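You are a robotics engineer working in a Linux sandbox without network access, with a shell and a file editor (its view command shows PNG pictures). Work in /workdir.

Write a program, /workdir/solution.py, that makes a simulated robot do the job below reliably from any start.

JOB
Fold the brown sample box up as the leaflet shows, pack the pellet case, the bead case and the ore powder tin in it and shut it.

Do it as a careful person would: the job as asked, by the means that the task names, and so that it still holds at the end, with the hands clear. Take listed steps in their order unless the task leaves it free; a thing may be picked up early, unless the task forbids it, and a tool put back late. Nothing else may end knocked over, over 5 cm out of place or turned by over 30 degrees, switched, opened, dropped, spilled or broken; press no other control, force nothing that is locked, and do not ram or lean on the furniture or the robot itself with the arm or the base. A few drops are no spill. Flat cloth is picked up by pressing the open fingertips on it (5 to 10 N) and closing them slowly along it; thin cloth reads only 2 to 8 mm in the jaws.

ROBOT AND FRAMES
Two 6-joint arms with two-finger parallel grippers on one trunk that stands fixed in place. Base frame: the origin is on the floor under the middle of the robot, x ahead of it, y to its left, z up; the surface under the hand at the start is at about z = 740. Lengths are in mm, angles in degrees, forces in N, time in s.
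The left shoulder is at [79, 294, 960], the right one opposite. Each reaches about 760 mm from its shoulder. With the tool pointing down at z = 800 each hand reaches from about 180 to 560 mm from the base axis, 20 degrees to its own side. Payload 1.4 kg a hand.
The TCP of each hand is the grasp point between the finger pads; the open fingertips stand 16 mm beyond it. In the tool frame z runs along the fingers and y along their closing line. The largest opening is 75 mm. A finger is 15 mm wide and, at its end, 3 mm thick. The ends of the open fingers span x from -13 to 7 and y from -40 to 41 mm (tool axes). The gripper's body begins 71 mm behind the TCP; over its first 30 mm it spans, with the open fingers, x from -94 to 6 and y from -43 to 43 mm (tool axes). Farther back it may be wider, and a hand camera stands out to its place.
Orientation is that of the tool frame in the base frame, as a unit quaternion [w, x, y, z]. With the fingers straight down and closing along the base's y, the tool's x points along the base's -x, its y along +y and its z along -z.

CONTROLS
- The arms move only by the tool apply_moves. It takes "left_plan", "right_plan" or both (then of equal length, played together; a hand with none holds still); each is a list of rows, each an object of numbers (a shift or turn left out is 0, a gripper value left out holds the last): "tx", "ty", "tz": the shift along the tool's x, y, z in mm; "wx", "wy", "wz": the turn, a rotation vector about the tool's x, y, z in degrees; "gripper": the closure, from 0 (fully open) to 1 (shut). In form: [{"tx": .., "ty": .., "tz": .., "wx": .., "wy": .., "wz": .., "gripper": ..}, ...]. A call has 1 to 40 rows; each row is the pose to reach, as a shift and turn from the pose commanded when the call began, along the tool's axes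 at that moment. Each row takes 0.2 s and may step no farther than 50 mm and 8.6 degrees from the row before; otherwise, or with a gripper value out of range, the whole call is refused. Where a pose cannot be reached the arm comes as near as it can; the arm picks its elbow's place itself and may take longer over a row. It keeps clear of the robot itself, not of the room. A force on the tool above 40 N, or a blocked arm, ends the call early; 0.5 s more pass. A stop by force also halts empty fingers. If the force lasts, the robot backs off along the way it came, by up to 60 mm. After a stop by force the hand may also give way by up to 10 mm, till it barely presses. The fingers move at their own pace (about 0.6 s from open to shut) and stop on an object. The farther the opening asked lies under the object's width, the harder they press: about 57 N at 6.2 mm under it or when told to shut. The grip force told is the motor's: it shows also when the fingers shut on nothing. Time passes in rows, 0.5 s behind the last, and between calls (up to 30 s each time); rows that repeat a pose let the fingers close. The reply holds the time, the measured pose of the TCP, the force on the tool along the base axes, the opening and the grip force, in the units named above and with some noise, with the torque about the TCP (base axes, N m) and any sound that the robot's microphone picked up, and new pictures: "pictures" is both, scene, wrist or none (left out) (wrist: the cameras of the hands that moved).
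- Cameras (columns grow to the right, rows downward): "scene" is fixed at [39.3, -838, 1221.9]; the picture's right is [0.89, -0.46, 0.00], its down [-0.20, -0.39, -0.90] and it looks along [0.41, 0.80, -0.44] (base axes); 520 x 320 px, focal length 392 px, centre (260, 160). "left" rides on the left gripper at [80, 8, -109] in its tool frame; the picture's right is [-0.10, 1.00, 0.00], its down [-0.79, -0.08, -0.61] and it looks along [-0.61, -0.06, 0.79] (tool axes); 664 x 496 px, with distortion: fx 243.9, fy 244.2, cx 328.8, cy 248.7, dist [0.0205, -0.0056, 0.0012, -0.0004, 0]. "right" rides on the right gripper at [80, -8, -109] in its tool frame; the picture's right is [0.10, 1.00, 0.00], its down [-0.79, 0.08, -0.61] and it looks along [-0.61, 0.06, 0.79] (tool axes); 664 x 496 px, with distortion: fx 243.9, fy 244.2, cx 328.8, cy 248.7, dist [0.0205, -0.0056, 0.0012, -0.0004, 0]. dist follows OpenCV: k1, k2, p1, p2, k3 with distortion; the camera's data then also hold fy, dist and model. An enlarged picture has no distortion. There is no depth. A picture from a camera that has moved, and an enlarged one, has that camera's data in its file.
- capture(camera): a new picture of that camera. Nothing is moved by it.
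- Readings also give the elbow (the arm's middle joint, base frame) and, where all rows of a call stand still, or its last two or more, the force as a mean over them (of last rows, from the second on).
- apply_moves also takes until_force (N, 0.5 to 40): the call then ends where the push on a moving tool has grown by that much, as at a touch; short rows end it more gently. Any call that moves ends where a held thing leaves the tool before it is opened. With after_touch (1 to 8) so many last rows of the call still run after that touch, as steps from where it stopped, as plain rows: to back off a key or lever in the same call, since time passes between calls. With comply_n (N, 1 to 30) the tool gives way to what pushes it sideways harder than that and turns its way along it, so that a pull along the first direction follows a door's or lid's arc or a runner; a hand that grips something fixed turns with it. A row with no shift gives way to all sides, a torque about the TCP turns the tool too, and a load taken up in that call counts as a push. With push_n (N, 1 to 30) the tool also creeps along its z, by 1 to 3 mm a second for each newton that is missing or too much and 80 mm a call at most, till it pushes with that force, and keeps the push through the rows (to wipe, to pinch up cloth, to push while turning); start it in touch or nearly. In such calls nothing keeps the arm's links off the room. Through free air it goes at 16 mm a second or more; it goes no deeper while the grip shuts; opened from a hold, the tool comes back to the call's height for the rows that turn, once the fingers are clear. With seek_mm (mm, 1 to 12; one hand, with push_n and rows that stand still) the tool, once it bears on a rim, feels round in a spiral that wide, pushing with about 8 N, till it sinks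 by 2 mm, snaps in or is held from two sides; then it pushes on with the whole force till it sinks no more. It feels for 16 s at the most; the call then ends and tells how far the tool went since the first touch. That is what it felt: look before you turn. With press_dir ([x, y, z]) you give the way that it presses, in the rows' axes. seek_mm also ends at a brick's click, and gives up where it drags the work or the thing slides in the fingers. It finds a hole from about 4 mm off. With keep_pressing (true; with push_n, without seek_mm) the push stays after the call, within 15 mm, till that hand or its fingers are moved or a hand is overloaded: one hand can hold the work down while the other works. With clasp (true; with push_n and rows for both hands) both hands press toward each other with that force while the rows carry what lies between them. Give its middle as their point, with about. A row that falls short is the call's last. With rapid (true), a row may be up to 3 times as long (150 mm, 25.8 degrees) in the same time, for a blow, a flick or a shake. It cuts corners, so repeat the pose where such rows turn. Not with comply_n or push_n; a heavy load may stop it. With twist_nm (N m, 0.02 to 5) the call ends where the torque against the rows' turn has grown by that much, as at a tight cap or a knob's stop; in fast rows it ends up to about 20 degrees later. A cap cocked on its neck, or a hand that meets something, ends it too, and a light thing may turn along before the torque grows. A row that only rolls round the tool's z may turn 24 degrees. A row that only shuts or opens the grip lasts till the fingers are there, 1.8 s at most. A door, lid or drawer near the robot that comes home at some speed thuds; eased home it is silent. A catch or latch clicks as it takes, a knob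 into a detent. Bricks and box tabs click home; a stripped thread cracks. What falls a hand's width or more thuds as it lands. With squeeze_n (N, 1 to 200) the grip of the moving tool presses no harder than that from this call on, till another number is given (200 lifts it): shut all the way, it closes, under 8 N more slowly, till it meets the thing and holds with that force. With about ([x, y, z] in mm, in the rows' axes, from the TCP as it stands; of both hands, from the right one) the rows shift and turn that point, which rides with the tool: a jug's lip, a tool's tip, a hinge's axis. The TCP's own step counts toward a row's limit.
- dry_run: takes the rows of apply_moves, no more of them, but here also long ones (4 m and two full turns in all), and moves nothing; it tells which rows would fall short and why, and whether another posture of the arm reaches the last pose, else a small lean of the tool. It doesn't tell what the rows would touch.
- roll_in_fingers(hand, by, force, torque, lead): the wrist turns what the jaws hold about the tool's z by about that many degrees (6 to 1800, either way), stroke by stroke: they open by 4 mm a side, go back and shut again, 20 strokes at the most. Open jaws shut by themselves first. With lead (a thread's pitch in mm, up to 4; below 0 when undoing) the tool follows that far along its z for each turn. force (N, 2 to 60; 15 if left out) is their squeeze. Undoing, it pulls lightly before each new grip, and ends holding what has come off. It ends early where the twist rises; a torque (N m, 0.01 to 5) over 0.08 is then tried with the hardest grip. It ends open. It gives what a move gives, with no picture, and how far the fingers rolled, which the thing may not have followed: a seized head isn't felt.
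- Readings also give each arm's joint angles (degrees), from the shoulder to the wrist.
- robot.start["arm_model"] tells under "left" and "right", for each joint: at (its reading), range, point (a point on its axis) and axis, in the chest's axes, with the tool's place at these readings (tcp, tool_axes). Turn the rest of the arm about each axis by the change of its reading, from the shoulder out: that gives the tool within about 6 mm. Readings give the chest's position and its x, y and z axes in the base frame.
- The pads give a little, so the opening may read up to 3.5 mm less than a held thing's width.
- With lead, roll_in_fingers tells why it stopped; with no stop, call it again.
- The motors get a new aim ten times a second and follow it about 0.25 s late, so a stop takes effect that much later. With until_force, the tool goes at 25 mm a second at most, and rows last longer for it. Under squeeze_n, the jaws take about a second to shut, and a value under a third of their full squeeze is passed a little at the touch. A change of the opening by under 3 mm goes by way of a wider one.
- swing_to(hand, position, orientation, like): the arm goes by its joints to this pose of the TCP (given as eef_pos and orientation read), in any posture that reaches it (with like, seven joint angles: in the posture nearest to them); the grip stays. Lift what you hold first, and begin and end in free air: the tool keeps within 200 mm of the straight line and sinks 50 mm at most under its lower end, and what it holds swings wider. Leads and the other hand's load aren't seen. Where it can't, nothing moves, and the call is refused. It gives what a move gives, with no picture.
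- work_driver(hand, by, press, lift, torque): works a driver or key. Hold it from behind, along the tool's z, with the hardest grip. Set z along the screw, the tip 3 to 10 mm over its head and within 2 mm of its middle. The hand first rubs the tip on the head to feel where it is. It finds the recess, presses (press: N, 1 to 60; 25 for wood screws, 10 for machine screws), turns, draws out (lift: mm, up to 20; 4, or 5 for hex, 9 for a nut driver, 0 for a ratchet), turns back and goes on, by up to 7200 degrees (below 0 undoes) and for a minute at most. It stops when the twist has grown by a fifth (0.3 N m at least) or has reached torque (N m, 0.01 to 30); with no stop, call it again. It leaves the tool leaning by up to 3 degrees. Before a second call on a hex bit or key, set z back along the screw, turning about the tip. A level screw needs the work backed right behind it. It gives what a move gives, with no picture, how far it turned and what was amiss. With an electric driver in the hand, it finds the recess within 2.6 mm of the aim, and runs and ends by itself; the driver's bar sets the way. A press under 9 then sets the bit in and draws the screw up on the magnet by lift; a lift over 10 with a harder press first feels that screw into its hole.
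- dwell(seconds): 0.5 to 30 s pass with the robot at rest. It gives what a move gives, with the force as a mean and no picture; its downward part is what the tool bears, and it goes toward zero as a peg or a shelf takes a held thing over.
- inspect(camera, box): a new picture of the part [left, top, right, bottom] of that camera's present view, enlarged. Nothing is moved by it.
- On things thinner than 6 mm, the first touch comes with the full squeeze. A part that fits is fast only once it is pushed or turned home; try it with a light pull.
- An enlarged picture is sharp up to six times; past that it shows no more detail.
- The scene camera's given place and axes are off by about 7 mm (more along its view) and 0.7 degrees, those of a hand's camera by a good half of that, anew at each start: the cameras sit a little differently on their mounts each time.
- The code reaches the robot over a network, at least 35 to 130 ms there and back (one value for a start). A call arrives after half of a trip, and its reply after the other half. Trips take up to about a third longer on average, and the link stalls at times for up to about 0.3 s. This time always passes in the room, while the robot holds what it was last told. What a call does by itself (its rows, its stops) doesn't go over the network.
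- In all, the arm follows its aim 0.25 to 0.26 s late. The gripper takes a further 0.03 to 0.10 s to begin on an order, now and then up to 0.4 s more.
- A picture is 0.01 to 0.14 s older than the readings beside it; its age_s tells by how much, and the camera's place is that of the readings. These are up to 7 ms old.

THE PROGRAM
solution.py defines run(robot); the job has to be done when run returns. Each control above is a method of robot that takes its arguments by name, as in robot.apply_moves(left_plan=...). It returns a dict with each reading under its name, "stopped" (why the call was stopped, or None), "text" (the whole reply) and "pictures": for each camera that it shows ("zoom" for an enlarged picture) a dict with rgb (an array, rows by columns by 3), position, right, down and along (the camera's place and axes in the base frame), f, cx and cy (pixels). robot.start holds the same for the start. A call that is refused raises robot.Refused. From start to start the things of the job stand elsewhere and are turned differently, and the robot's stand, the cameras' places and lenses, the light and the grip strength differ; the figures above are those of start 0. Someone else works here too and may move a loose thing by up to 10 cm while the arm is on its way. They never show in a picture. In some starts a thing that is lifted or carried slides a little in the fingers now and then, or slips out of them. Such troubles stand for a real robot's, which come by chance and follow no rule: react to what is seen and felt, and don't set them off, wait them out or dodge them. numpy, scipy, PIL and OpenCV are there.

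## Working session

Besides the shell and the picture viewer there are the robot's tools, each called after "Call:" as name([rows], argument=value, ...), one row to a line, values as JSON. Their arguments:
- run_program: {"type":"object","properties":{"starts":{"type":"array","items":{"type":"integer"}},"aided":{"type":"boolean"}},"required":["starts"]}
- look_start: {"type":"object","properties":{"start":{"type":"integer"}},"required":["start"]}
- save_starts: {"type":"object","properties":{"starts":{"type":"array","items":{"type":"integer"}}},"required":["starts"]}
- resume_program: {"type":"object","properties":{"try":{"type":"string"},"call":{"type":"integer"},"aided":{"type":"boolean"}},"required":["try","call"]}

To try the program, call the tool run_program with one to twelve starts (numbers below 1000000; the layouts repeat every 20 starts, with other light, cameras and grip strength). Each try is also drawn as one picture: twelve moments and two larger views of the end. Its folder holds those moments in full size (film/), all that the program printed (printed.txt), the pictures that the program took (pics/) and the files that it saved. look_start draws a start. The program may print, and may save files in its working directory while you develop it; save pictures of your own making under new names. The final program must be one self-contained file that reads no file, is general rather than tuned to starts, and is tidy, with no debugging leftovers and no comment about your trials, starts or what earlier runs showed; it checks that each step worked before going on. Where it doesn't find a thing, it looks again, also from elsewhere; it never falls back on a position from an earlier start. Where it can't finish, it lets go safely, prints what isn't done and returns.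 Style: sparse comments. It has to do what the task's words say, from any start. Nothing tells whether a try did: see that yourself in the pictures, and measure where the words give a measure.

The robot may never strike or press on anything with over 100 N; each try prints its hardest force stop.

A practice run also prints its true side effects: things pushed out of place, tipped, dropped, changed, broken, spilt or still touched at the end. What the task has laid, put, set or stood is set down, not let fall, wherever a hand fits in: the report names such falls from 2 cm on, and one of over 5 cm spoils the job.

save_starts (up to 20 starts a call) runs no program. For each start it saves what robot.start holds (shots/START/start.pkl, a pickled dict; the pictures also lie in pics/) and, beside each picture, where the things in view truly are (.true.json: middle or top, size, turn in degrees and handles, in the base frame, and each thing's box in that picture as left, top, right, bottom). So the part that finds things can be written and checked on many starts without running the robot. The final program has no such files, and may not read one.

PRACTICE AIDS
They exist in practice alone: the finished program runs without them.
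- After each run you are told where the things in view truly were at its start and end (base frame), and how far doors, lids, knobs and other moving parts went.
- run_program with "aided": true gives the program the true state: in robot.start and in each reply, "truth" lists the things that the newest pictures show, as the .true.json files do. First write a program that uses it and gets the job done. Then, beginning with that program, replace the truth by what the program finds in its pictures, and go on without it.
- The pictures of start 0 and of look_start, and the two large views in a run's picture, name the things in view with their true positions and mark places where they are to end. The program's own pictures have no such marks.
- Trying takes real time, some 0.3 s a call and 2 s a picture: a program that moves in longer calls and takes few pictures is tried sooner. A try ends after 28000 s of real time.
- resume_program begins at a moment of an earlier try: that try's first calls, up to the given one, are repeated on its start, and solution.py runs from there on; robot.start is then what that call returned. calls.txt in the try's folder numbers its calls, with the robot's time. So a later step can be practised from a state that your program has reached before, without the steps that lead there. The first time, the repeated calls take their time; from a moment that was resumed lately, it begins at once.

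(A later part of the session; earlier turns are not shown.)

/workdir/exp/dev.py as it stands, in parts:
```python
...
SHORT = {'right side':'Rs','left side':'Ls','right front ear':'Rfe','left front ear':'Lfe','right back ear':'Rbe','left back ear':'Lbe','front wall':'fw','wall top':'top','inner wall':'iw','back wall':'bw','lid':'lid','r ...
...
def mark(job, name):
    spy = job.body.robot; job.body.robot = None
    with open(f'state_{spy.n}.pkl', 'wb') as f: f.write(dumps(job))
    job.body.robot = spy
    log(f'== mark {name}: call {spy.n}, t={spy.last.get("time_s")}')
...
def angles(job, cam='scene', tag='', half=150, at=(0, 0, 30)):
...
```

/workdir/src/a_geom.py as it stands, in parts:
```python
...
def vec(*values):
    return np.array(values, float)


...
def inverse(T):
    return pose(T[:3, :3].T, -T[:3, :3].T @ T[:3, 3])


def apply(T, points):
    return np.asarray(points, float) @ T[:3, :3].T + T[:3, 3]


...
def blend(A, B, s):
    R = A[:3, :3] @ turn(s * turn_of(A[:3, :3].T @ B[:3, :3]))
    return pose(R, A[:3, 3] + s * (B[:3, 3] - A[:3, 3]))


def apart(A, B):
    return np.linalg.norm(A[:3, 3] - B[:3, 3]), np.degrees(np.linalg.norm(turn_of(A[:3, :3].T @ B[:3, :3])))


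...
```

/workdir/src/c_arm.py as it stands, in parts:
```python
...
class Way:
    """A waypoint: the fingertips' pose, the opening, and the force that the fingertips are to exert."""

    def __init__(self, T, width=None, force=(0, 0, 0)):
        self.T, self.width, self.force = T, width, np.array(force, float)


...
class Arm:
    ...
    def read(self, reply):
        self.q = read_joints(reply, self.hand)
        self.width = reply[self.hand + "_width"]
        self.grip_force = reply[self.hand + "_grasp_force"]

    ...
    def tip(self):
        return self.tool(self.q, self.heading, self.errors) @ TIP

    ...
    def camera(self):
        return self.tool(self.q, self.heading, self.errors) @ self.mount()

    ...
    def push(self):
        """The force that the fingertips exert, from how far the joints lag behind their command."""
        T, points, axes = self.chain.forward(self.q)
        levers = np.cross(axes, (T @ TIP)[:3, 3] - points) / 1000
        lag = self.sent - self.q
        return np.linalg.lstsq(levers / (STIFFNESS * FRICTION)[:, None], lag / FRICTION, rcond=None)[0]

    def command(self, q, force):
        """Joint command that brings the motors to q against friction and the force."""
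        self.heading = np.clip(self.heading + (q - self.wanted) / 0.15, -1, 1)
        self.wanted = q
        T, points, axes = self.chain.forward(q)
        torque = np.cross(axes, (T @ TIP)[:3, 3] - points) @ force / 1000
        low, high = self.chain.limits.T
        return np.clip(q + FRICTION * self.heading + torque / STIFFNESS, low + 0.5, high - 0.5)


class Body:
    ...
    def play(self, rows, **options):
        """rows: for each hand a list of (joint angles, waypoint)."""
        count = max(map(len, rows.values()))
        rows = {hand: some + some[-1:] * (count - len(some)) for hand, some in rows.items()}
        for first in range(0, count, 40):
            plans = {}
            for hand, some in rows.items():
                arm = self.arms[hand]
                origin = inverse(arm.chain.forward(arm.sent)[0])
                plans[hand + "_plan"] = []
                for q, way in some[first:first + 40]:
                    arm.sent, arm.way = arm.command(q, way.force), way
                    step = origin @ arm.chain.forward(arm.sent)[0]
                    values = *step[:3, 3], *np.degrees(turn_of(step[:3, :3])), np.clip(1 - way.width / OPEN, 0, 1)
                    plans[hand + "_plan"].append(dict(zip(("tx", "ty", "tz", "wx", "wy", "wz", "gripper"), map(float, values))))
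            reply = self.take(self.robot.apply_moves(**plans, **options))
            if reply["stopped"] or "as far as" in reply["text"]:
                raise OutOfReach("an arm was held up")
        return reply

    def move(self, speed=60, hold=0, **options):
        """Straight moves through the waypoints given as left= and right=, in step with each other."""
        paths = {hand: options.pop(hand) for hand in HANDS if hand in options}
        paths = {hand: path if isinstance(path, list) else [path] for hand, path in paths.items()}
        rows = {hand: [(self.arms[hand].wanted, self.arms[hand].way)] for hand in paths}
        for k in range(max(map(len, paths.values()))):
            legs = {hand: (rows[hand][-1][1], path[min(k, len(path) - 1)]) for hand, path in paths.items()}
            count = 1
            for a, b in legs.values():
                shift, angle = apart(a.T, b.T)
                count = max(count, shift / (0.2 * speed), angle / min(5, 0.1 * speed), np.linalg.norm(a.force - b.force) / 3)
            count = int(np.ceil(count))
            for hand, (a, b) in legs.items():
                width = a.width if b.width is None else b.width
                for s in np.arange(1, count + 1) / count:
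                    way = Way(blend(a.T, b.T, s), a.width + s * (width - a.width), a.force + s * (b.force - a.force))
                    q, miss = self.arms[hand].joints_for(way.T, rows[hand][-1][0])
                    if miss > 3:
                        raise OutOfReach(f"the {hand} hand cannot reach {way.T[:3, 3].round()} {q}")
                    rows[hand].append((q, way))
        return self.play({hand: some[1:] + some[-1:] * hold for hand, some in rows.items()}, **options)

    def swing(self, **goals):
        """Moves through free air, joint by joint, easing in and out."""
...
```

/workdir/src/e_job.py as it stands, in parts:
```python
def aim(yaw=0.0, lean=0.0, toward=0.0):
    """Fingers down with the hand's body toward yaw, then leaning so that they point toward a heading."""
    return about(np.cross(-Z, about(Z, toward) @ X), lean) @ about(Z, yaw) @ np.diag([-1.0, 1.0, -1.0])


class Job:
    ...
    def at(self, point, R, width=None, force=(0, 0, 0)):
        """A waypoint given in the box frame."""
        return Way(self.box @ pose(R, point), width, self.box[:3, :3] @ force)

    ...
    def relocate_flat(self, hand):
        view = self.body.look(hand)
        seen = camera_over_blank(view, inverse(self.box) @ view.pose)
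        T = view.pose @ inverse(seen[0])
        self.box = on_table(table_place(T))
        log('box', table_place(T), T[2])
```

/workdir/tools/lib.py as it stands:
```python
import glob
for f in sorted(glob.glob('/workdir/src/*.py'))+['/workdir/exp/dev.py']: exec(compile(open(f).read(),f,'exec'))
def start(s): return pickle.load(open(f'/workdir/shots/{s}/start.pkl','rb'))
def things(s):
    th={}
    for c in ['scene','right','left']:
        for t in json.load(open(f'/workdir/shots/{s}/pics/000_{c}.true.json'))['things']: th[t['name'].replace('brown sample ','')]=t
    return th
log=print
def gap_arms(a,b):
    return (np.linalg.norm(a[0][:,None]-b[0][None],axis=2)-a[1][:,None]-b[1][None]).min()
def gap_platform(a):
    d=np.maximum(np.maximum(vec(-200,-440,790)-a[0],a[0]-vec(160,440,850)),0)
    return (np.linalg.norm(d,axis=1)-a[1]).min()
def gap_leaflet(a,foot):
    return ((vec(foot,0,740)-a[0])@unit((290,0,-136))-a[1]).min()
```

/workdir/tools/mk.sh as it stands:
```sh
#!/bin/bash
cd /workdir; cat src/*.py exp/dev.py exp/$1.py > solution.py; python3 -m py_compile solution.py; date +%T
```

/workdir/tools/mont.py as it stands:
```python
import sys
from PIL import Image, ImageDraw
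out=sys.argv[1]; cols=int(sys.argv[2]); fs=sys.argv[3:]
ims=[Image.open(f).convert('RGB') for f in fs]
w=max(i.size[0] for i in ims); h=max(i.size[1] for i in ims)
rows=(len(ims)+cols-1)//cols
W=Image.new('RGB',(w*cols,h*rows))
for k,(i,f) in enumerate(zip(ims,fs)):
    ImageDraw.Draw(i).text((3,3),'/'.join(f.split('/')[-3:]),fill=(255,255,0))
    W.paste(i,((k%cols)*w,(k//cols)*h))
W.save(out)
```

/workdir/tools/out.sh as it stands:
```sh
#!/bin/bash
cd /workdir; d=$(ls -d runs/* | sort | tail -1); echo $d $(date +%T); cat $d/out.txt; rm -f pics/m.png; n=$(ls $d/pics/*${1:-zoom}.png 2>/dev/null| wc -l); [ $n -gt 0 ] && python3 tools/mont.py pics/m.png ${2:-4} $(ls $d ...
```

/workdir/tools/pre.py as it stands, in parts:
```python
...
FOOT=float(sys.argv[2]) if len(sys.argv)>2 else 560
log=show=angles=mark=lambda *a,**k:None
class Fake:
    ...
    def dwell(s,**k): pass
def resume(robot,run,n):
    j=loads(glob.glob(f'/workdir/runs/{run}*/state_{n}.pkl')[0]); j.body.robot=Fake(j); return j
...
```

```bash
cd /workdir; cat >> exp/dev.py <<'EOF'
def state(spy):
    t = spy.fresh; b = t.get('box', {})
    return f't {spy.last.get("time_s")} box {b.get("centre")} {b.get("yaw")} {b.get("tilt")} ' + ' '.join(f'{s}={t[k]["now"]:g}' for k, s in SHORT.items() if k in t and abs(t[k]['now']) > 0.4) + ' unseen:' + ','.join(s for k, s in SHORT.items() if k not in t)
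def peek(job, cam, hand=None, off=(0, 0, 0), half=45, tag=''):
    spy = job.body.robot; hand = hand or cam
    p = apply(inverse(job.arms[cam].camera()) @ job.arms[hand].tip(), off)
    c = np.clip(p[:2] / p[2] * 244 + (329, 249), (half * 1.33, half), (663 - half * 1.33, 495 - half))
    spy.inspect(camera=cam, box=[int(c[0] - half * 1.33), int(c[1] - half), int(c[0] + half * 1.33), int(c[1] + half)])
    log(f'   #{spy.n}', tag, state(spy))
def finger(job, point, R, width, side=-1, force=(0, 0, 0)):
    return job.at(vec(*point) - side * R[:, 1] * width / 2, R, width, force)
def showf(job, h, side=-1, tag=''):
    a = job.body.arms[h]; Bi = inverse(job.box); T = Bi @ a.tip(); W = Bi @ a.way.T; o = (0, side * a.width / 2, 0)
    log(f'#{job.body.robot.n}', tag, h[0], 'fin', apply(T, o), 'err', apply(T, o) - apply(W, o), 'ang', round(apart(T, W)[1], 1), 'push', Bi[:3, :3] @ a.push(), 'w', a.width)
EOF
sed -i 's/^log=show=angles=mark=/log=show=showf=peek=angles=mark=/' tools/pre.py
cat > exp/e8.py <<'EOF'
def run(robot):
    j = resume(robot, '012', 19); b = j.body; at = j.at
    R = aim(0, 40, 90); W = 30
    f = lambda v, z, fv=0, fz=0: finger(j, (0, v, z), R, W, -1, (0, fv, fz))
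    b.swing(right=at((0, -300, 100), aim(0), W)); j.relocate_flat('right')
    b.swing(right=f(-362, 20))
    b.move(right=f(-362, 3), speed=20); showf(j, 'right')
    b.move(right=f(-360, 1, 0, -1), speed=10); showf(j, 'right'); peek(j, 'right', off=(0, -15, 0))
    b.move(right=f(-353.5, 1, 1, -1), speed=10); showf(j, 'right'); peek(j, 'right', off=(0, -15, 0))
    b.move(right=f(-353.5, 1, 2, 0), speed=10); showf(j, 'right'); peek(j, 'right', off=(0, -15, 0))
    for z in (3, 6, 10, 20, 40, 70):
        b.move(right=f(-89.3 - np.sqrt(264 ** 2 - z * z), z, 2, 0), speed=10); showf(j, 'right', tag=z); peek(j, 'right', off=(0, -15, 0)); angles(j, at=(0, -220, 30))
    mark(j, 'lifted')
    b.move(right=f(-370, 70), speed=30); angles(j, at=(0, -220, 30))
    b.robot.dwell(seconds=20); angles(j, at=(0, -220, 30))
EOF
python3 tools/pre.py e8; tools/mk.sh e8
```

```text
00:51:17Traceback (most recent call last):
  File "/workdir/tools/pre.py", line 29, in <module>
    run(None); print('checked')
    ~~~^^^^^^
  File "e8", line 6, in run
    log=show=showf=peek=angles=mark=lambda *a,**k:None
        ^^^^^^^^^^^^^^^^^^^^^^^^^^
  File "/workdir/src/c_arm.py", line 187, in swing
    raise OutOfReach(f"the {hand} hand cannot reach {way.T[:3, 3].round()} {q}")
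OutOfReach: the right hand cannot reach [ 436. -437.  770.] [-29.3  79.9  30.1  89.3  60.2 -42.1]
```

```bash
cd /workdir; sed -i 's/R = aim(0, 40, 90); W = 30/R = aim(-10, 40, 80); W = 30/' exp/e8.py; python3 tools/pre.py e8; tools/mk.sh e8
```

```text
00:51:24Traceback (most recent call last):
  File "/workdir/tools/pre.py", line 29, in <module>
    run(None); print('checked')
    ~~~^^^^^^
  File "e8", line 14, in run
    r=p[k]; T=O[h]@nudge([r[x] for x in ('tx','ty','tz','wx','wy','wz')]); d=apart(T,P[h]); P[h]=T
    ^^^^^^^^^^^^^^^^^^^^^^^
  File "/workdir/src/c_arm.py", line 176, in move
    raise OutOfReach(f"the {hand} hand cannot reach {way.T[:3, 3].round()} {q}")
OutOfReach: the right hand cannot reach [ 438. -440.  820.] [-31.4  67.5  43.4  89.3  57.  -33.5]
```

Call:
resume_program(try="012_start0", call=19, aided=true)

```text
start 0: the program crashed; ended at 72 s after 28 calls; force stops 0; side effects: sample box is still touched; picture: runs/013_start0/film.png
truly, at the start (base frame, mm): brown sample box middle [387.0, -86.0, 741.0], turned -175.0 degrees; pellet case middle [370.0, 231.0, 749.0], turned 29.0 degrees; brown sample box inside top [387.0, -88.0, 743.0], turned -175.0 degrees; bead case middle [542.0, 243.0, 749.0], turned -145.0 degrees; ore powder tin middle [607.0, 152.0, 749.0], turned -128.0 degrees; brown sample box inner wall middle [371.0, 88.0, 741.0], turned to -0.0 degrees (shut 90.0, open 0.0); brown sample box right side middle [277.0, -96.0, 741.0], turned to -0.0 degrees (shut 90.0, open 0.0); brown sample box right front ear middle [266.0, 18.0, 741.0], turned to -0.0 degrees (shut 90.0, open 0.0); brown sample box wall top middle [374.0, 59.0, 741.0], turned to -0.0 degrees (shut 90.0, open 0.0);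 brown sample box front wall middle [376.0, 29.0, 741.0], turned to -0.0 degrees (shut 90.0, open 0.0); brown sample box right back ear middle [288.0, -211.0, 741.0], turned to 0.0 degrees (shut 90.0, open 0.0); brown sample box left front ear middle [486.0, 39.0, 741.0], turned to -0.0 degrees (shut 90.0, open 0.0); brown sample box back wall middle [398.0, -201.0, 741.0], turned to -0.0 degrees (shut 90.0, open 0.0); brown sample box left side middle [497.0, -76.0, 741.0], turned to -0.0 degrees (shut 90.0, open 0.0); brown sample box right lid wing middle [308.0, -324.0, 741.0], turned to 0.0 degrees (shut 90.0, open 0.0); brown sample box left back ear middle [508.0, -190.0, 741.0], turned to 0.0 degrees (shut 90.0, open 0.0)
truly, at the end (base frame, mm): brown sample box middle [400.0, -86.0, 741.0], turned -175.0 degrees; pellet case middle [370.0, 231.0, 749.0], turned 29.0 degrees; brown sample box inside top [400.0, -88.0, 743.0], turned -175.0 degrees; bead case middle [542.0, 243.0, 749.0], turned -145.0 degrees; ore powder tin middle [607.0, 152.0, 749.0], turned -128.0 degrees; brown sample box front wall middle [389.0, 29.0, 741.0], turned to 0.0 degrees (shut 90.0, open 0.0); brown sample box wall top middle [386.0, 59.0, 742.0], turned to 0.0 degrees (shut 90.0, open 0.0); brown sample box lid flap middle [430.0, -417.0, 742.0], turned to -0.0 degrees (shut 90.0, open 0.0); brown sample box inner wall middle [384.0, 88.0, 742.0], turned to -0.0 degrees (shut 90.0, open 0.0); brown sample box right front ear middle [279.0, 18.0, 742.0], turned to 0.0 degrees (shut 90.0, open 0.0); brown sample box left front ear middle [499.0, 39.0, 741.0], turned to 0.0 degrees (shut 90.0, open 0.0); brown sample box right side middle [290.0, -96.0, 741.0], turned to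 0.0 degrees (shut 90.0, open 0.0); brown sample box left side middle [510.0, -76.0, 741.0], turned to 0.0 degrees (shut 90.0, open 0.0); brown sample box lid middle [421.0, -311.0, 742.0], turned to -0.0 degrees (shut 90.0, open 0.0); brown sample box right lid wing middle [321.0, -324.0, 742.0], turned to 0.1 degrees (shut 90.0, open 0.0); brown sample box left lid wing middle [521.0, -306.0, 742.0], turned to 0.1 degrees (shut 90.0, open 0.0)
truly, parts that move: brown sample box inner wall turns from 90 (shut) to 0 (open) degrees: -0 at the start, -0 to -0 on the way, -0 at the end; brown sample box right side turns from 90 (shut) to 0 (open) degrees: -0 at the start, -0 to -0 on the way, 0 at the end; brown sample box right front ear turns from 90 (shut) to 0 (open) degrees: -0 at the start, -0 to -0 on the way, 0 at the end; brown sample box wall top turns from 90 (shut) to 0 (open) degrees: -0 at the start, -0 to -0 on the way, 0 at the end; brown sample box front wall turns from 90 (shut) to 0 (open) degrees: -0 at the start, -0 to -0 on the way, 0 at the end; brown sample box right back ear turns from 90 (shut) to 0 (open) degrees: 0 at the start, 0 to 0 on the way, 0 at the end; brown sample box left front ear turns from 90 (shut) to 0 (open) degrees: -0 at the start, -0 to -0 on the way, 0 at the end; brown sample box back wall turns from 90 (shut) to 0 (open) degrees: -0 at the start, -0 to -0 on the way, 0 at the end
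Traceback (most recent call last):
  File "solution.py", line 649, in run
    b.move(right=f(-370, 70), speed=30); angles(j, at=(0, -220, 30))
    ~~~~~~^^^^^^^^^^^^^^^^^^^^^^^^^^^^^
  File "solution.py", line 320, in move
    raise OutOfReach(f"the {hand} hand cannot reach {way.T[:3, 3].round()} {q}")
<run_path>.OutOfReach: the right hand cannot reach [ 436. -441.  820.] [-31.6  67.1  44.1  89.3  57.2 -33.8]
```

```bash
cd /workdir; tools/out.sh zoom 4 20
```

```text
runs/013_start0 00:53:22
box [402.2 -89.2   5.2] [ -0.   -0.    1.  739.2]
#23  r fin [   0.7 -362.6    4.4] err [ 0.7 -0.6  1.4] ang 0.4 push [ 0.2  0.3 -0.5] w 30.0
#24  r fin [   1.5 -362.4    1.7] err [ 1.5 -2.4  0.7] ang 0.7 push [ 0.6  0.5 -1.3] w 30.0
   #25  t 57.3 box [400.0, -86.0, 741.0] -175.0 0  unseen:Rbe,Lbe,bw
#26  r fin [   2.4 -353.7    1.8] err [ 2.4 -0.2  0.8] ang 0.8 push [ 0.3  0.8 -0. ] w 30.0
   #27  t 58.7 box [400.0, -86.0, 741.0] -175.0 0  unseen:Rbe,Lbe,bw
#28  r fin [   2.4 -353.1    2.5] err [2.4 0.5 1.5] ang 0.7 push [0.1 1.8 0.9] w 30.2
   #29  t 59.6 box [400.0, -86.0, 741.0] -175.0 0  unseen:Rbe,Lbe,bw
#30 3 r fin [   1.9 -352.7    2. ] err [ 2.   0.6 -0.9] ang 0.7 push [-0.3  1.7  1.8] w 30.2
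   #31  t 60.6 box [400.0, -86.0, 741.0] -175.0 0  unseen:Rbe,Lbe,bw
   #32  t 60.6 box [400.0, -86.0, 741.0] -175.0 0 
#33 6 r fin [   1.7 -352.6    3. ] err [ 1.8  0.7 -3. ] ang 0.6 push [-0.6  1.7  2.3] w 30.2
   #34  t 61.8 box [400.0, -86.0, 741.0] -175.0 0  unseen:Rbe,Lbe,bw
   #35  t 61.8 box [400.0, -86.0, 741.0] -175.0 0 
#36 10 r fin [  -5.3 -344.6   10.1] err [-5.3  8.5  0.1] ang 2.2 push [0.5 0.8 1.2] w 30.0
   #37  t 63.1 box [400.0, -86.0, 741.0] -175.0 0  unseen:Rbe,Lbe,bw
   #38  t 63.1 box [400.0, -86.0, 741.0] -175.0 0 
#39 20 r fin [  -6.7 -339.8   17.9] err [-6.7 12.7 -2.1] ang 3.4 push [ 0.6 -0.1  1.2] w 30.0
   #40  t 65.0 box [400.0, -86.0, 741.0] -175.0 0  unseen:Rbe,Lbe,bw
   #41  t 65.0 box [400.0, -86.0, 741.0] -175.0 0 
#42 40 r fin [  -5.9 -338.5   38.6] err [-5.9 11.7 -1.4] ang 3.3 push [0.6 0.2 0.9] w 30.0
   #43  t 67.9 box [400.0, -86.0, 741.0] -175.0 0  unseen:Rbe,Lbe,bw
   #44  t 67.9 box [400.0, -86.0, 741.0] -175.0 0 
#45 70 r fin [  -4.8 -332.5   68.6] err [-4.8 11.4 -1.4] ang 3.3 push [0.5 0.1 0.8] w 30.0
   #46  t 71.8 box [400.0, -86.0, 741.0] -175.0 0  unseen:Rbe,Lbe,bw
   #47  t 71.8 box [400.0, -86.0, 741.0] -175.0 0 
== mark lifted: call 47, t=71.8
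```

```bash
cd /workdir; ls runs/013*/pics/*zoom.png; python3 tools/mont.py pics/m.png 3 $(ls runs/013*/pics/*zoom.png | sed -n '1p;2p;3p;4p;6p;8p'); cat tools/mont.py
```

```text
runs/013_start0/pics/034_zoom.png
runs/013_start0/pics/036_zoom.png
runs/013_start0/pics/038_zoom.png
runs/013_start0/pics/040_zoom.png
runs/013_start0/pics/041_zoom.png
runs/013_start0/pics/044_zoom.png
runs/013_start0/pics/045_zoom.png
runs/013_start0/pics/047_zoom.png
runs/013_start0/pics/048_zoom.png
runs/013_start0/pics/050_zoom.png
runs/013_start0/pics/051_zoom.png
runs/013_start0/pics/054_zoom.png
runs/013_start0/pics/055_zoom.png
runs/013_start0/pics/057_zoom.png
runs/013_start0/pics/058_zoom.png
import sys
from PIL import Image, ImageDraw
out=sys.argv[1]; cols=int(sys.argv[2]); fs=sys.argv[3:]
ims=[Image.open(f).convert('RGB') for f in fs]
w=max(i.size[0] for i in ims); h=max(i.size[1] for i in ims)
rows=(len(ims)+cols-1)//cols
W=Image.new('RGB',(w*cols,h*rows))
for k,(i,f) in enumerate(zip(ims,fs)):
    ImageDraw.Draw(i).text((3,3),'/'.join(f.split('/')[-3:]),fill=(255,255,0))
    W.paste(i,((k%cols)*w,(k//cols)*h))
W.save(out)
```

View /workdir/pics/m.png

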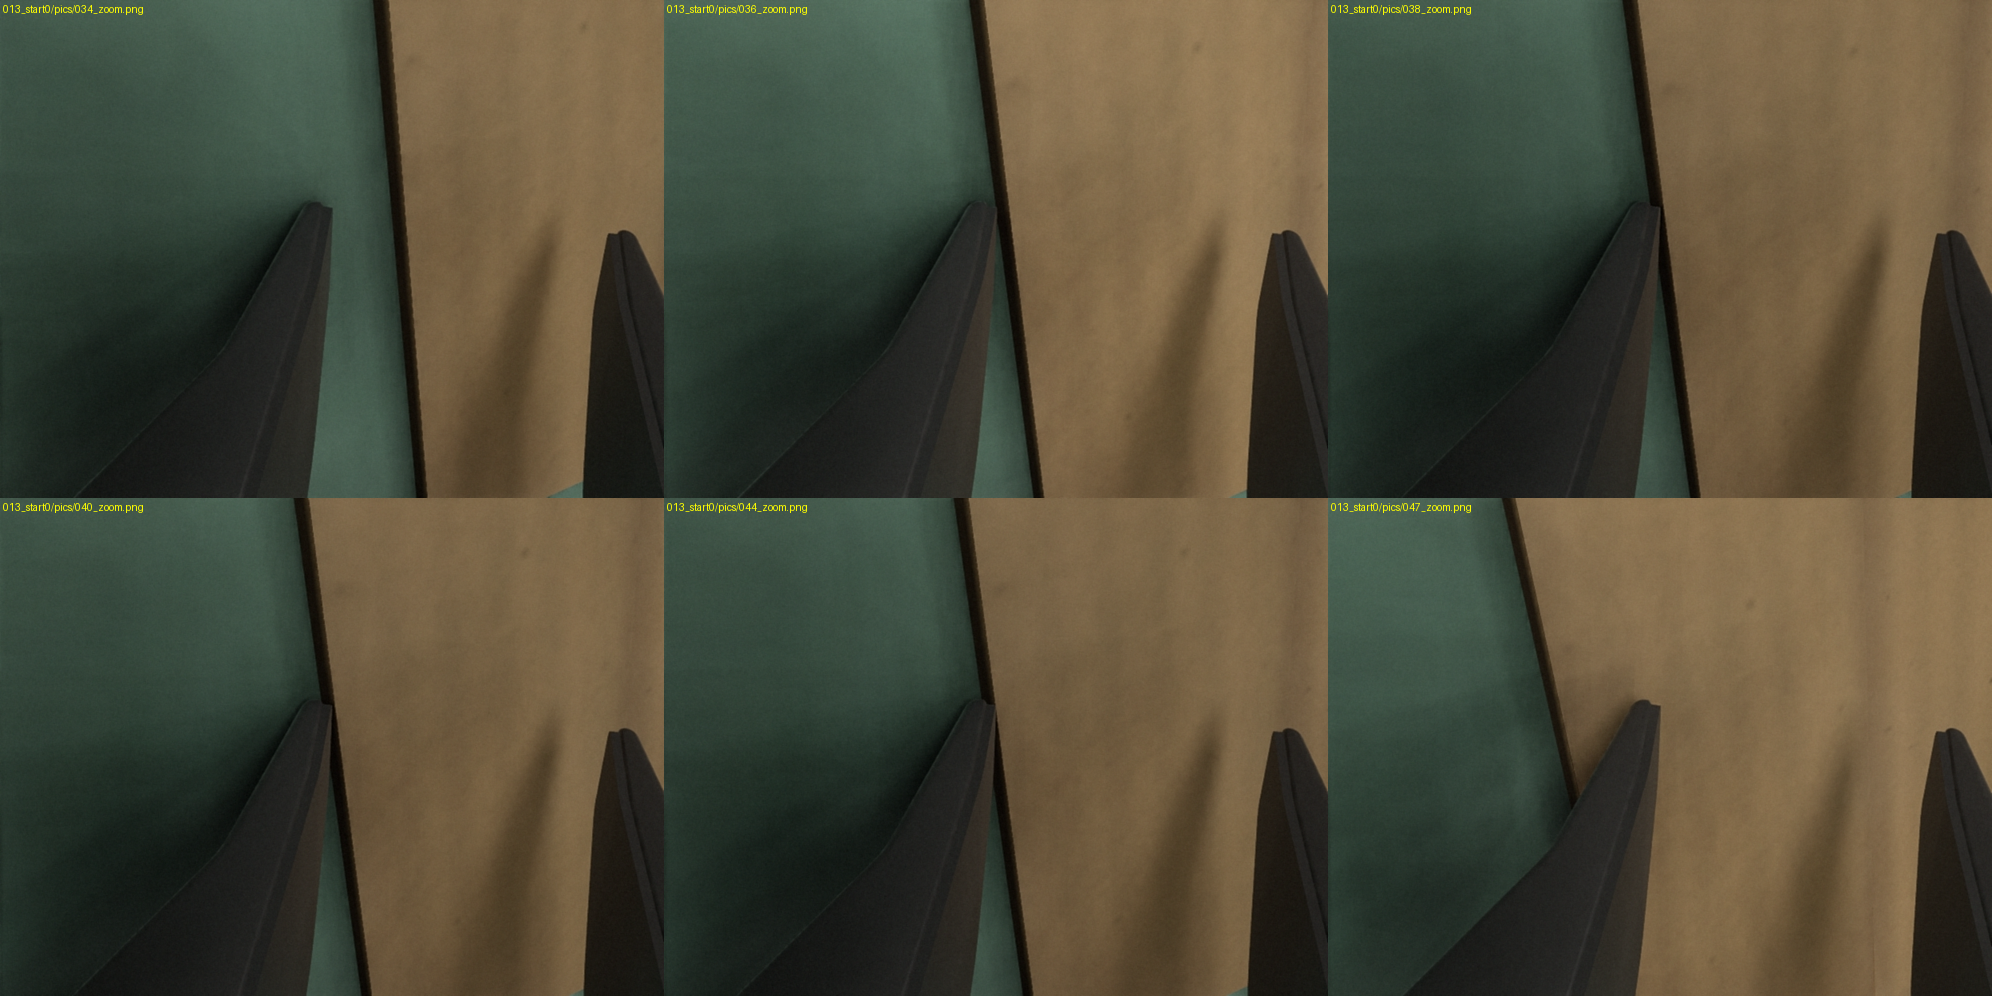

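```bash
cd /workdir; cat > exp/e9.py <<'EOF'
def run(robot):
    j = resume(robot, '012', 19); b = j.body; at = j.at
    R = aim(90, 7, 0); W = 50
    def f(a, out=0, n=0, fz=0, z=0.3):
        c, s = np.cos(np.radians(a)), np.sin(np.radians(a))
        return finger(j, (-84.4 - (52 + out) * c, -50, z + 52 * s), R, W, 1, (n * c, 0, fz - n * s))
    b.move(right=[f(0, 9, z=40), f(0, 9, z=4)], speed=40); showf(j, 'right', 1)
    b.move(right=f(0, 8, 0, -1), speed=10); showf(j, 'right', 1); peek(j, 'right', off=(0, 25, 0), half=30)
    b.move(right=f(0, 1, 3, -1), speed=10); showf(j, 'right', 1); peek(j, 'right', off=(0, 25, 0), half=30)
    b.move(right=f(0, 1, 6, -2), speed=10); showf(j, 'right', 1); peek(j, 'right', off=(0, 25, 0), half=30)
    for a in (1, 4, 7, 11, 16, 22, 30, 45):
        b.move(right=f(a, 1, 6), speed=10); showf(j, 'right', 1, tag=a); peek(j, 'right', off=(0, 25, 0), half=30)
    b.move(right=f(45, 30)); angles(j, half=90, at=(-80, 0, 30))
    b.robot.dwell(seconds=20); angles(j, half=90, at=(-80, 0, 30))
    b.move(right=f(45, 30, z=60))
    mark(j, 'side')
    R = aim(0, 7, 90)
    f = lambda v, z, fv=0, fz=0: finger(j, (0, v, z), R, W, -1, (0, fv, fz))
    b.swing(right=at((0, -300, 100), aim(0), W)); j.relocate_flat('right')
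    b.move(right=[f(-362, 20), f(-362, 4)], speed=40); showf(j, 'right')
    b.move(right=f(-360, .3, 0, -1), speed=10); showf(j, 'right')
    b.move(right=[f(-353.5, .3, 2, -1), f(-353.5, .3, 4, -2)], speed=10); showf(j, 'right'); peek(j, 'right', off=(0, -25, 0), half=30)
    for z in (2, 6, 10, 20, 40, 70):
        b.move(right=f(-89.3 - np.sqrt(264 ** 2 - z * z), z, 4, -z / 66), speed=10); showf(j, 'right', tag=z); peek(j, 'right', off=(0, -25, 0), half=30)
    angles(j, at=(0, -220, 30))
    mark(j, 'lifted')
    b.move(right=f(-370, 70), speed=30); angles(j, at=(0, -220, 30))
EOF
python3 tools/pre.py e9; tools/mk.sh e9
```

```text
checked
00:54:02
```

Call:
resume_program(try="012_start0", call=19, aided=true)

```text
start 0: the program ran to its end; ended at 112 s after 49 calls; force stops 0; side effects: sample box is still touched; picture: runs/014_start0/film.png
truly, at the start (base frame, mm): brown sample box middle [387.0, -86.0, 741.0], turned -175.0 degrees; pellet case middle [370.0, 231.0, 749.0], turned 29.0 degrees; brown sample box inside top [387.0, -88.0, 743.0], turned -175.0 degrees; bead case middle [542.0, 243.0, 749.0], turned -145.0 degrees; ore powder tin middle [607.0, 152.0, 749.0], turned -128.0 degrees; brown sample box inner wall middle [371.0, 88.0, 741.0], turned to -0.0 degrees (shut 90.0, open 0.0); brown sample box right side middle [277.0, -96.0, 741.0], turned to -0.0 degrees (shut 90.0, open 0.0); brown sample box right front ear middle [266.0, 18.0, 741.0], turned to -0.0 degrees (shut 90.0, open 0.0); brown sample box wall top middle [374.0, 59.0, 741.0], turned to -0.0 degrees (shut 90.0, open 0.0); brown sample box front wall middle [376.0, 29.0, 741.0], turned to -0.0 degrees (shut 90.0, open 0.0); brown sample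 box right back ear middle [288.0, -211.0, 741.0], turned to 0.0 degrees (shut 90.0, open 0.0); brown sample box left front ear middle [486.0, 39.0, 741.0], turned to -0.0 degrees (shut 90.0, open 0.0); brown sample box back wall middle [398.0, -201.0, 741.0], turned to -0.0 degrees (shut 90.0, open 0.0); brown sample box left side middle [497.0, -76.0, 741.0], turned to -0.0 degrees (shut 90.0, open 0.0); brown sample box right lid wing middle [308.0, -324.0, 741.0], turned to 0.0 degrees (shut 90.0, open 0.0); brown sample box left back ear middle [508.0, -190.0, 741.0], turned to 0.0 degrees (shut 90.0, open 0.0)
truly, at the end (base frame, mm): brown sample box middle [401.0, -86.0, 741.0], turned -174.0 degrees; pellet case middle [370.0, 231.0, 749.0], turned 29.0 degrees; brown sample box inside top [402.0, -87.0, 743.0], turned -174.0 degrees; bead case middle [542.0, 243.0, 749.0], turned -145.0 degrees; ore powder tin middle [607.0, 152.0, 749.0], turned -128.0 degrees; brown sample box front wall middle [390.0, 29.0, 742.0], turned to 0.0 degrees (shut 90.0, open 0.0); brown sample box wall top middle [386.0, 59.0, 742.0], turned to -0.0 degrees (shut 90.0, open 0.0); brown sample box lid flap middle [436.0, -416.0, 742.0], turned to 0.8 degrees (shut 90.0, open 0.0); brown sample box inner wall middle [383.0, 88.0, 742.0], turned to -0.0 degrees (shut 90.0, open 0.0); brown sample box right front ear middle [280.0, 17.0, 742.0], turned to 0.0 degrees (shut 90.0, open 0.0); brown sample box left front ear middle [500.0, 40.0, 742.0], turned to 0.0 degrees (shut 90.0, open 0.0); brown sample box right side middle [291.0, -97.0, 742.0], turned to 0.4 degrees (shut 90.0, open 0.0); brown sample box left side middle [512.0, -74.0, 741.0], turned to 0.0 degrees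 (shut 90.0, open 0.0); brown sample box lid middle [425.0, -311.0, 741.0], turned to -0.0 degrees (shut 90.0, open 0.0); brown sample box back wall middle [413.0, -201.0, 741.0], turned to 0.0 degrees (shut 90.0, open 0.0); brown sample box left lid wing middle [525.0, -304.0, 742.0], turned to 0.2 degrees (shut 90.0, open 0.0)
truly, parts that move: brown sample box inner wall turns from 90 (shut) to 0 (open) degrees: -0 at the start, -0 to -0 on the way, -0 at the end; brown sample box right side turns from 90 (shut) to 0 (open) degrees: -0 at the start, -0 to 4.9 on the way, 0.4 at the end; brown sample box right front ear turns from 90 (shut) to 0 (open) degrees: -0 at the start, -0 to -0 on the way, 0 at the end; brown sample box wall top turns from 90 (shut) to 0 (open) degrees: -0 at the start, -0 to -0 on the way, -0 at the end; brown sample box front wall turns from 90 (shut) to 0 (open) degrees: -0 at the start, -0 to -0 on the way, 0 at the end; brown sample box right back ear turns from 90 (shut) to 0 (open) degrees: 0 at the start, 0 to 0 on the way, 0 at the end; brown sample box left front ear turns from 90 (shut) to 0 (open) degrees: -0 at the start, -0 to -0 on the way, 0 at the end; brown sample box back wall turns from 90 (shut) to 0 (open) degrees: -0 at the start, -0 to -0 on the way, 0 at the end
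```

```bash
cd /workdir; sed -i 's/^W.save(out)/W.thumbnail((1600,1600)); W.save(out)/' tools/mont.py; tools/out.sh zoom 6 24
```

```text
runs/014_start0 00:57:31
#20  r fin [-147.6  -51.7    2.2] err [-2.3 -1.7 -1.8] ang 0.5 push [ 0.1  0.  -2.1] w 49.9
#21  r fin [-148.1  -51.5    1.2] err [-3.7 -1.5  0.9] ang 0.6 push [ 1.1 -0.5 -6. ] w 49.9
   #22  t 50.0 box [400.0, -86.0, 741.0] -175.0 0  unseen:lid,Lw,flap
#23  r fin [-134.4  -47.1    1.4] err [3.1 2.9 1.2] ang 0.7 push [ 3.1 -0.8 -5. ] w 50.2
   #24  t 51.4 box [400.0, -86.0, 741.0] -175.0 0  unseen:lid,Lw,flap
#25  r fin [-133.4  -47.3    1.1] err [4.2 2.7 0.8] ang 0.7 push [ 5.8 -0.4 -4.1] w 50.4
   #26  t 52.5 box [400.0, -86.0, 741.0] -175.0 0  unseen:lid,Lw,flap
#27 1 r fin [-133.3  -47.7    1.5] err [4.3 2.3 0.3] ang 0.7 push [5.3 0.1 0.3] w 50.4
   #28  t 53.4 box [400.0, -86.0, 741.0] -175.0 0  unseen:lid,Lw,flap
#29 4 r fin [-132.3  -48.3    3.7] err [ 5.2  1.7 -0.2] ang 0.9 push [4.5 0.7 3.1] w 50.4
   #30  t 54.4 box [401.0, -86.0, 741.0] -174.0 0 Rs=2.4 unseen:lid,Lw,flap
#31 7 r fin [-132.2  -48.3    6. ] err [ 5.   1.7 -0.6] ang 1.0 push [4.3 0.6 3.2] w 50.4
   #32  t 55.5 box [401.0, -86.0, 741.0] -174.0 0 Rs=4.9 unseen:lid,Lw,flap
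#33 11 r fin [-108.1  -38.3   16.9] err [28.3 11.7  6.7] ang 6.5 push [ 1.3 -0.1  1.6] w 49.9
   #34  t 56.5 box [401.0, -86.0, 741.0] -174.0 0 Rs=0.5 unseen:lid,Lw,flap
#35 16 r fin [-101.   -33.8   19.9] err [34.3 16.2  5.3] ang 8.0 push [-0.1 -0.5  2. ] w 49.9
   #36  t 57.8 box [401.0, -86.0, 741.0] -174.0 0 Rs=0.5 unseen:lid,Lw,flap
#37 22 r fin [-98.7 -32.8  24.3] err [34.8 17.2  4.6] ang 8.1 push [-0.2 -0.7  1.1] w 49.9
   #38  t 59.0 box [401.0, -86.0, 741.0] -174.0 0 Rs=0.5 unseen:lid,Lw,flap
#39 30 r fin [-97.7 -37.3  30. ] err [32.5 12.7  3.7] ang 7.2 push [-0.7  0.1  2.3] w 49.9
   #40  t 60.5 box [401.0, -86.0, 741.0] -174.0 0 Rs=0.5 unseen:lid,Lw,flap
#41 45 r fin [-96.9 -39.2  38.4] err [24.9 10.8  1.3] ang 5.4 push [-0.3  0.1  0.6] w 49.9
   #42  t 62.5 box [401.0, -86.0, 741.0] -174.0 0 Rs=0.5 unseen:lid,Lw,flap
   #44  t 63.8 box [401.0, -86.0, 741.0] -174.0 0 
   #46  t 84.4 box [401.0, -86.0, 741.0] -174.0 0 
== mark side: call 47, t=86.1
box [405.  -89.2   5.7] [ -0.   -0.    1.  739.8]
#50  r fin [   0.6 -360.9    4. ] err [0.6 1.1 0. ] ang 0.2 push [-0.4  0.2 -3.1] w 49.9
#51  r fin [  -0.6 -359.7   -0.1] err [-0.6  0.2 -0.4] ang 0.4 push [-0.2  0.6 -3.5] w 49.9
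#52  r fin [  -1.3 -350.6   -0.4] err [-1.3  3.  -0.7] ang 0.8 push [ 0.4  3.8 -1.6] w 50.2
   #53  t 97.9 box [401.0, -86.0, 741.0] -174.0 0 Rs=0.5 unseen:Rbe,Lbe,bw
#54 2 r fin [  -1.1 -350.7    0.3] err [-1.1  2.7 -1.7] ang 0.8 push [0.1 3.9 1.5] w 50.2
   #55  t 98.7 box [401.0, -86.0, 741.0] -174.0 0 Rs=0.5 unseen:Rbe,Lbe,bw
#56 6 r fin [  -0.7 -350.5    2.3] err [-0.7  2.9 -3.7] ang 0.7 push [0.3 3.9 3.4] w 50.2
   #57  t 100.0 box [401.0, -86.0, 741.0] -174.0 0 Rs=0.5 unseen:Rbe,Lbe,bw
#58 10 r fin [  -0.8 -350.5    7.6] err [-0.8  2.7 -2.4] ang 0.8 push [0.6 3.8 3.5] w 50.2
   #59  t 101.2 box [401.0, -86.0, 741.0] -174.0 0 lid=1.1 unseen:Rbe,Lbe,bw
#60 20 r fin [  -0.3 -350.    18.2] err [-0.3  2.7 -1.8] ang 0.7 push [0.6 3.8 2.9] w 50.2
   #61  t 103.1 box [401.0, -86.0, 741.0] -174.0 0 lid=2.4 unseen:Rbe,Lbe,bw
#62 40 r fin [  -0.4 -348.1   38.6] err [-0.4  2.3 -1.4] ang 0.8 push [0.6 3.8 2.3] w 50.2
   #63  t 105.9 box [401.0, -86.0, 741.0] -174.0 0 lid=5 unseen:Rbe,Lbe,bw
#64 70 r fin [  -0.8 -342.    66.6] err [-0.8  1.9 -3.4] ang 1.0 push [0.7 3.8 2.5] w 50.2
   #65  t 109.8 box [401.0, -86.0, 741.0] -174.0 0 lid=8.7 flap=1.1 unseen:Rbe,Lbe,bw
   #66  t 109.8 box [401.0, -86.0, 741.0] -174.0 0 lid=9 flap=1
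== mark lifted: call 66, t=109.8
   #68  t 111.5 box [401.0, -86.0, 741.0] -174.0 0 flap=1
```

View /workdir/pics/m.png

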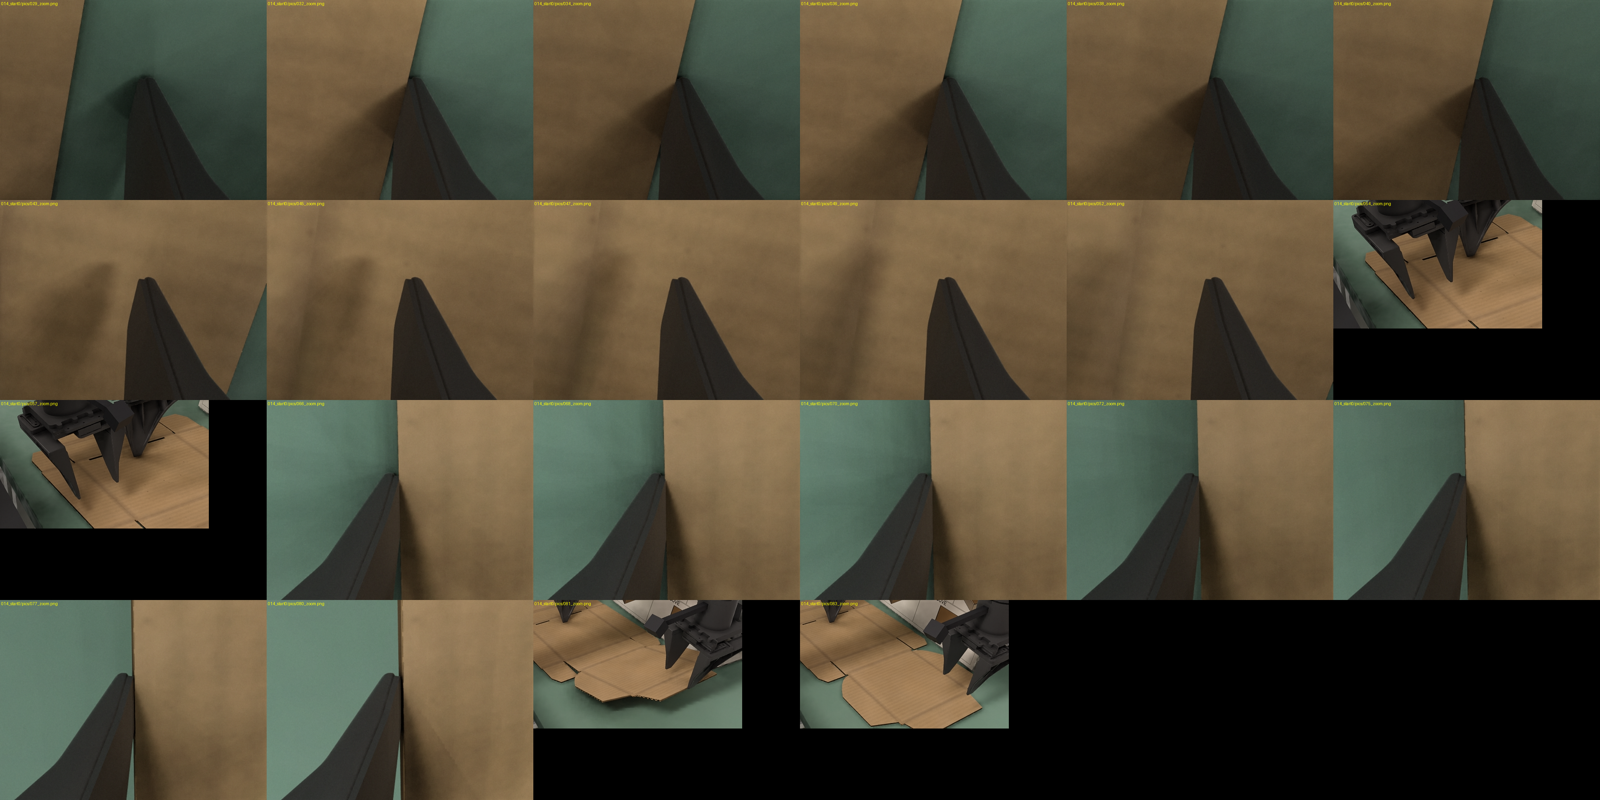

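```bash
cd /workdir; python3 - <<'EOF'
import re
s=open('src/c_arm.py').read()
s=s.replace('''the opening, and the force that the fingertips are to exert."""

    def __init__(self, T, width=None, force=(0, 0, 0)):
        self.T, self.width, self.force = T, width, np.array(force, float)''','''the opening, and the force (N) and moment (N m) to exert there."""

    def __init__(self, T, width=None, force=(0, 0, 0), moment=(0, 0, 0)):
        self.T, self.width, self.force, self.moment = T, width, vec(*force), vec(*moment)

    def toward(self, other, s):
        width = self.width if other.width is None else other.width
        return Way(blend(self.T, other.T, s), self.width + s * (width - self.width),
                   self.force + s * (other.force - self.force), self.moment + s * (other.moment - self.moment))''')
s=s.replace("def command(self, q, force):","def command(self, q, way):").replace("@ force / 1000","@ way.force / 1000 + axes @ way.moment").replace("arm.command(q, way.force)","arm.command(q, way)")
s=s.replace('''                width = a.width if b.width is None else b.width
                for s''','''                for s''').replace("way = Way(blend(a.T, b.T, s), a.width + s * (width - a.width), a.force + s * (b.force - a.force))","way = a.toward(b, s)")
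open('src/c_arm.py','w').write(s)
s=open('exp/dev.py').read()
s=s.replace("    return job.at(vec(*point) - side * R[:, 1] * width / 2, R, width, force)","""    w = job.at(vec(*point) - side * R[:, 1] * width / 2, R, width, force)
    w.moment = np.cross(w.T[:3, 1] * side * width / 2000, w.force)
    return w""")
s+="Way.moment = np.zeros(3)\n"
open('exp/dev.py','w').write(s)
EOF
cat > exp/e10.py <<'EOF'
def run(robot):
    j = resume(robot, '012', 39); b = j.body; at = j.at
    b.move(right=at((60, -60, 90), aim(90), 74)); j.relocate_flat('right')
    def pinch(a, u, P=20, side=1, gap=0, dz=0):
        e = vec(84.4 - u + (52 + gap) * np.cos(np.radians(a)), 52 * np.sin(np.radians(a)) - 2.9)
        R, w = aim(90, np.degrees(np.arctan2(e[1], e[0])), 0), np.linalg.norm(e)
        way = finger(j, (u, 0, 2.9 + dz), R, w, 1, (0, 0, -P)); way.moment *= side
        return way
    def obs(tag): showf(j, 'right', 1, tag); log('   grip', j.arms['right'].grip_force); peek(j, 'right', off=(0, -j.arms['right'].width / 2, 0), half=30)
    for top in (25, 50):
        b.move(right=[pinch(0, 67, 0, 0, 4.5, 25), pinch(0, 67, 0, 0, 4.5, 6)], speed=40); showf(j, 'right', 1)
        b.move(right=[pinch(0, 67, 0, 0, 4.5), pinch(0, 67, 18, 0, 4.5)], speed=15); obs('pressed')
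        b.move(right=pinch(0, 71, 18, 0.3), hold=2); obs('closed')
        for a in (5, 10, 17, 25, 33, 42, 50):
            if a > top: break
            b.move(right=[pinch(x, 71 + x / 6, 18) for x in (a - 4, a - 2, a)], speed=10); obs(a)
        angles(j, half=90, at=(80, 0, 30))
        w = pinch(top, 71 + top / 6, 0, dz=3); w.width = 75
        b.move(right=[w, pinch(top, 71 + top / 6, 0, dz=40, gap=12)]); obs('released')
        mark(j, 'pinch')
    b.robot.dwell(seconds=20); obs('later')
EOF
python3 tools/pre.py e10; tools/mk.sh e10
```

```text
line [16] arms/platform/leaflet [111.4 138.2   6.3]
line [12] arms/platform/leaflet [116.1 138.2   9.4]
line [16] arms/platform/leaflet [111.4 138.2   4.7]
checked
00:58:18
```

Call:
resume_program(try="012_start0", call=39, aided=true)

```text
start 0: the program ran to its end; ended at 159 s after 42 calls; force stops 0; side effects: none; picture: runs/015_start0/film.png
truly, at the start (base frame, mm): brown sample box middle [387.0, -86.0, 741.0], turned -175.0 degrees; pellet case middle [370.0, 231.0, 749.0], turned 29.0 degrees; brown sample box inside top [387.0, -88.0, 743.0], turned -175.0 degrees; bead case middle [542.0, 243.0, 749.0], turned -145.0 degrees; ore powder tin middle [607.0, 152.0, 749.0], turned -128.0 degrees; brown sample box inner wall middle [371.0, 88.0, 741.0], turned to -0.0 degrees (shut 90.0, open 0.0); brown sample box right side middle [277.0, -96.0, 741.0], turned to -0.0 degrees (shut 90.0, open 0.0); brown sample box right front ear middle [266.0, 18.0, 741.0], turned to -0.0 degrees (shut 90.0, open 0.0); brown sample box wall top middle [374.0, 59.0, 741.0], turned to -0.0 degrees (shut 90.0, open 0.0); brown sample box front wall middle [376.0, 29.0, 741.0], turned to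 -0.0 degrees (shut 90.0, open 0.0); brown sample box right back ear middle [288.0, -211.0, 741.0], turned to 0.0 degrees (shut 90.0, open 0.0); brown sample box left front ear middle [486.0, 39.0, 741.0], turned to -0.0 degrees (shut 90.0, open 0.0); brown sample box back wall middle [398.0, -201.0, 741.0], turned to -0.0 degrees (shut 90.0, open 0.0); brown sample box left side middle [497.0, -76.0, 741.0], turned to -0.0 degrees (shut 90.0, open 0.0); brown sample box right lid wing middle [308.0, -324.0, 741.0], turned to 0.0 degrees (shut 90.0, open 0.0); brown sample box left back ear middle [508.0, -190.0, 741.0], turned to 0.0 degrees (shut 90.0, open 0.0)
truly, at the end (base frame, mm): brown sample box middle [403.0, -86.0, 741.0], turned -175.0 degrees; pellet case middle [370.0, 231.0, 749.0], turned 29.0 degrees; brown sample box inside top [403.0, -87.0, 743.0], turned -175.0 degrees; bead case middle [542.0, 243.0, 749.0], turned -145.0 degrees; ore powder tin middle [607.0, 152.0, 749.0], turned -128.0 degrees; brown sample box left side middle [513.0, -76.0, 742.0], turned to 0.5 degrees (shut 90.0, open 0.0); brown sample box inner wall middle [388.0, 89.0, 742.0], turned to -0.0 degrees (shut 90.0, open 0.0); brown sample box wall top middle [390.0, 60.0, 742.0], turned to -0.0 degrees (shut 90.0, open 0.0); brown sample box left front ear middle [503.0, 39.0, 742.0], turned to 0.0 degrees (shut 90.0, open 0.0); sample box leaflet middle [627.0, -130.0, 885.0], turned -90.0 degrees; brown sample box left back ear middle [523.0, -190.0, 742.0], turned to 0.1 degrees (shut 90.0, open 0.0); brown sample box front wall middle [393.0, 30.0, 742.0], turned to 0.1 degrees (shut 90.0, open 0.0); brown sample box back wall middle [413.0, -201.0, 742.0], turned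 to 0.0 degrees (shut 90.0, open 0.0); brown sample box right front ear middle [283.0, 19.0, 742.0], turned to 0.0 degrees (shut 90.0, open 0.0); brown sample box right side middle [293.0, -95.0, 742.0], turned to 1.0 degrees (shut 90.0, open 0.0); brown sample box left lid wing middle [523.0, -305.0, 742.0], turned to 0.1 degrees (shut 90.0, open 0.0)
truly, parts that move: brown sample box inner wall turns from 90 (shut) to 0 (open) degrees: -0 at the start, -0 to -0 on the way, -0 at the end; brown sample box right side turns from 90 (shut) to 0 (open) degrees: -0 at the start, -0 to 1.2 on the way, 1 at the end; brown sample box right front ear turns from 90 (shut) to 0 (open) degrees: -0 at the start, -0 to -0 on the way, 0 at the end; brown sample box wall top turns from 90 (shut) to 0 (open) degrees: -0 at the start, -0 to -0 on the way, -0 at the end; brown sample box front wall turns from 90 (shut) to 0 (open) degrees: -0 at the start, -0 to 0.2 on the way, 0.1 at the end; brown sample box right back ear turns from 90 (shut) to 0 (open) degrees: 0 at the start, 0 to 0.1 on the way, 0.1 at the end; brown sample box left front ear turns from 90 (shut) to 0 (open) degrees: -0 at the start, -0 to -0 on the way, 0 at the end; brown sample box back wall turns from 90 (shut) to 0 (open) degrees: -0 at the start, -0 to 0.1 on the way, 0 at the end
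```

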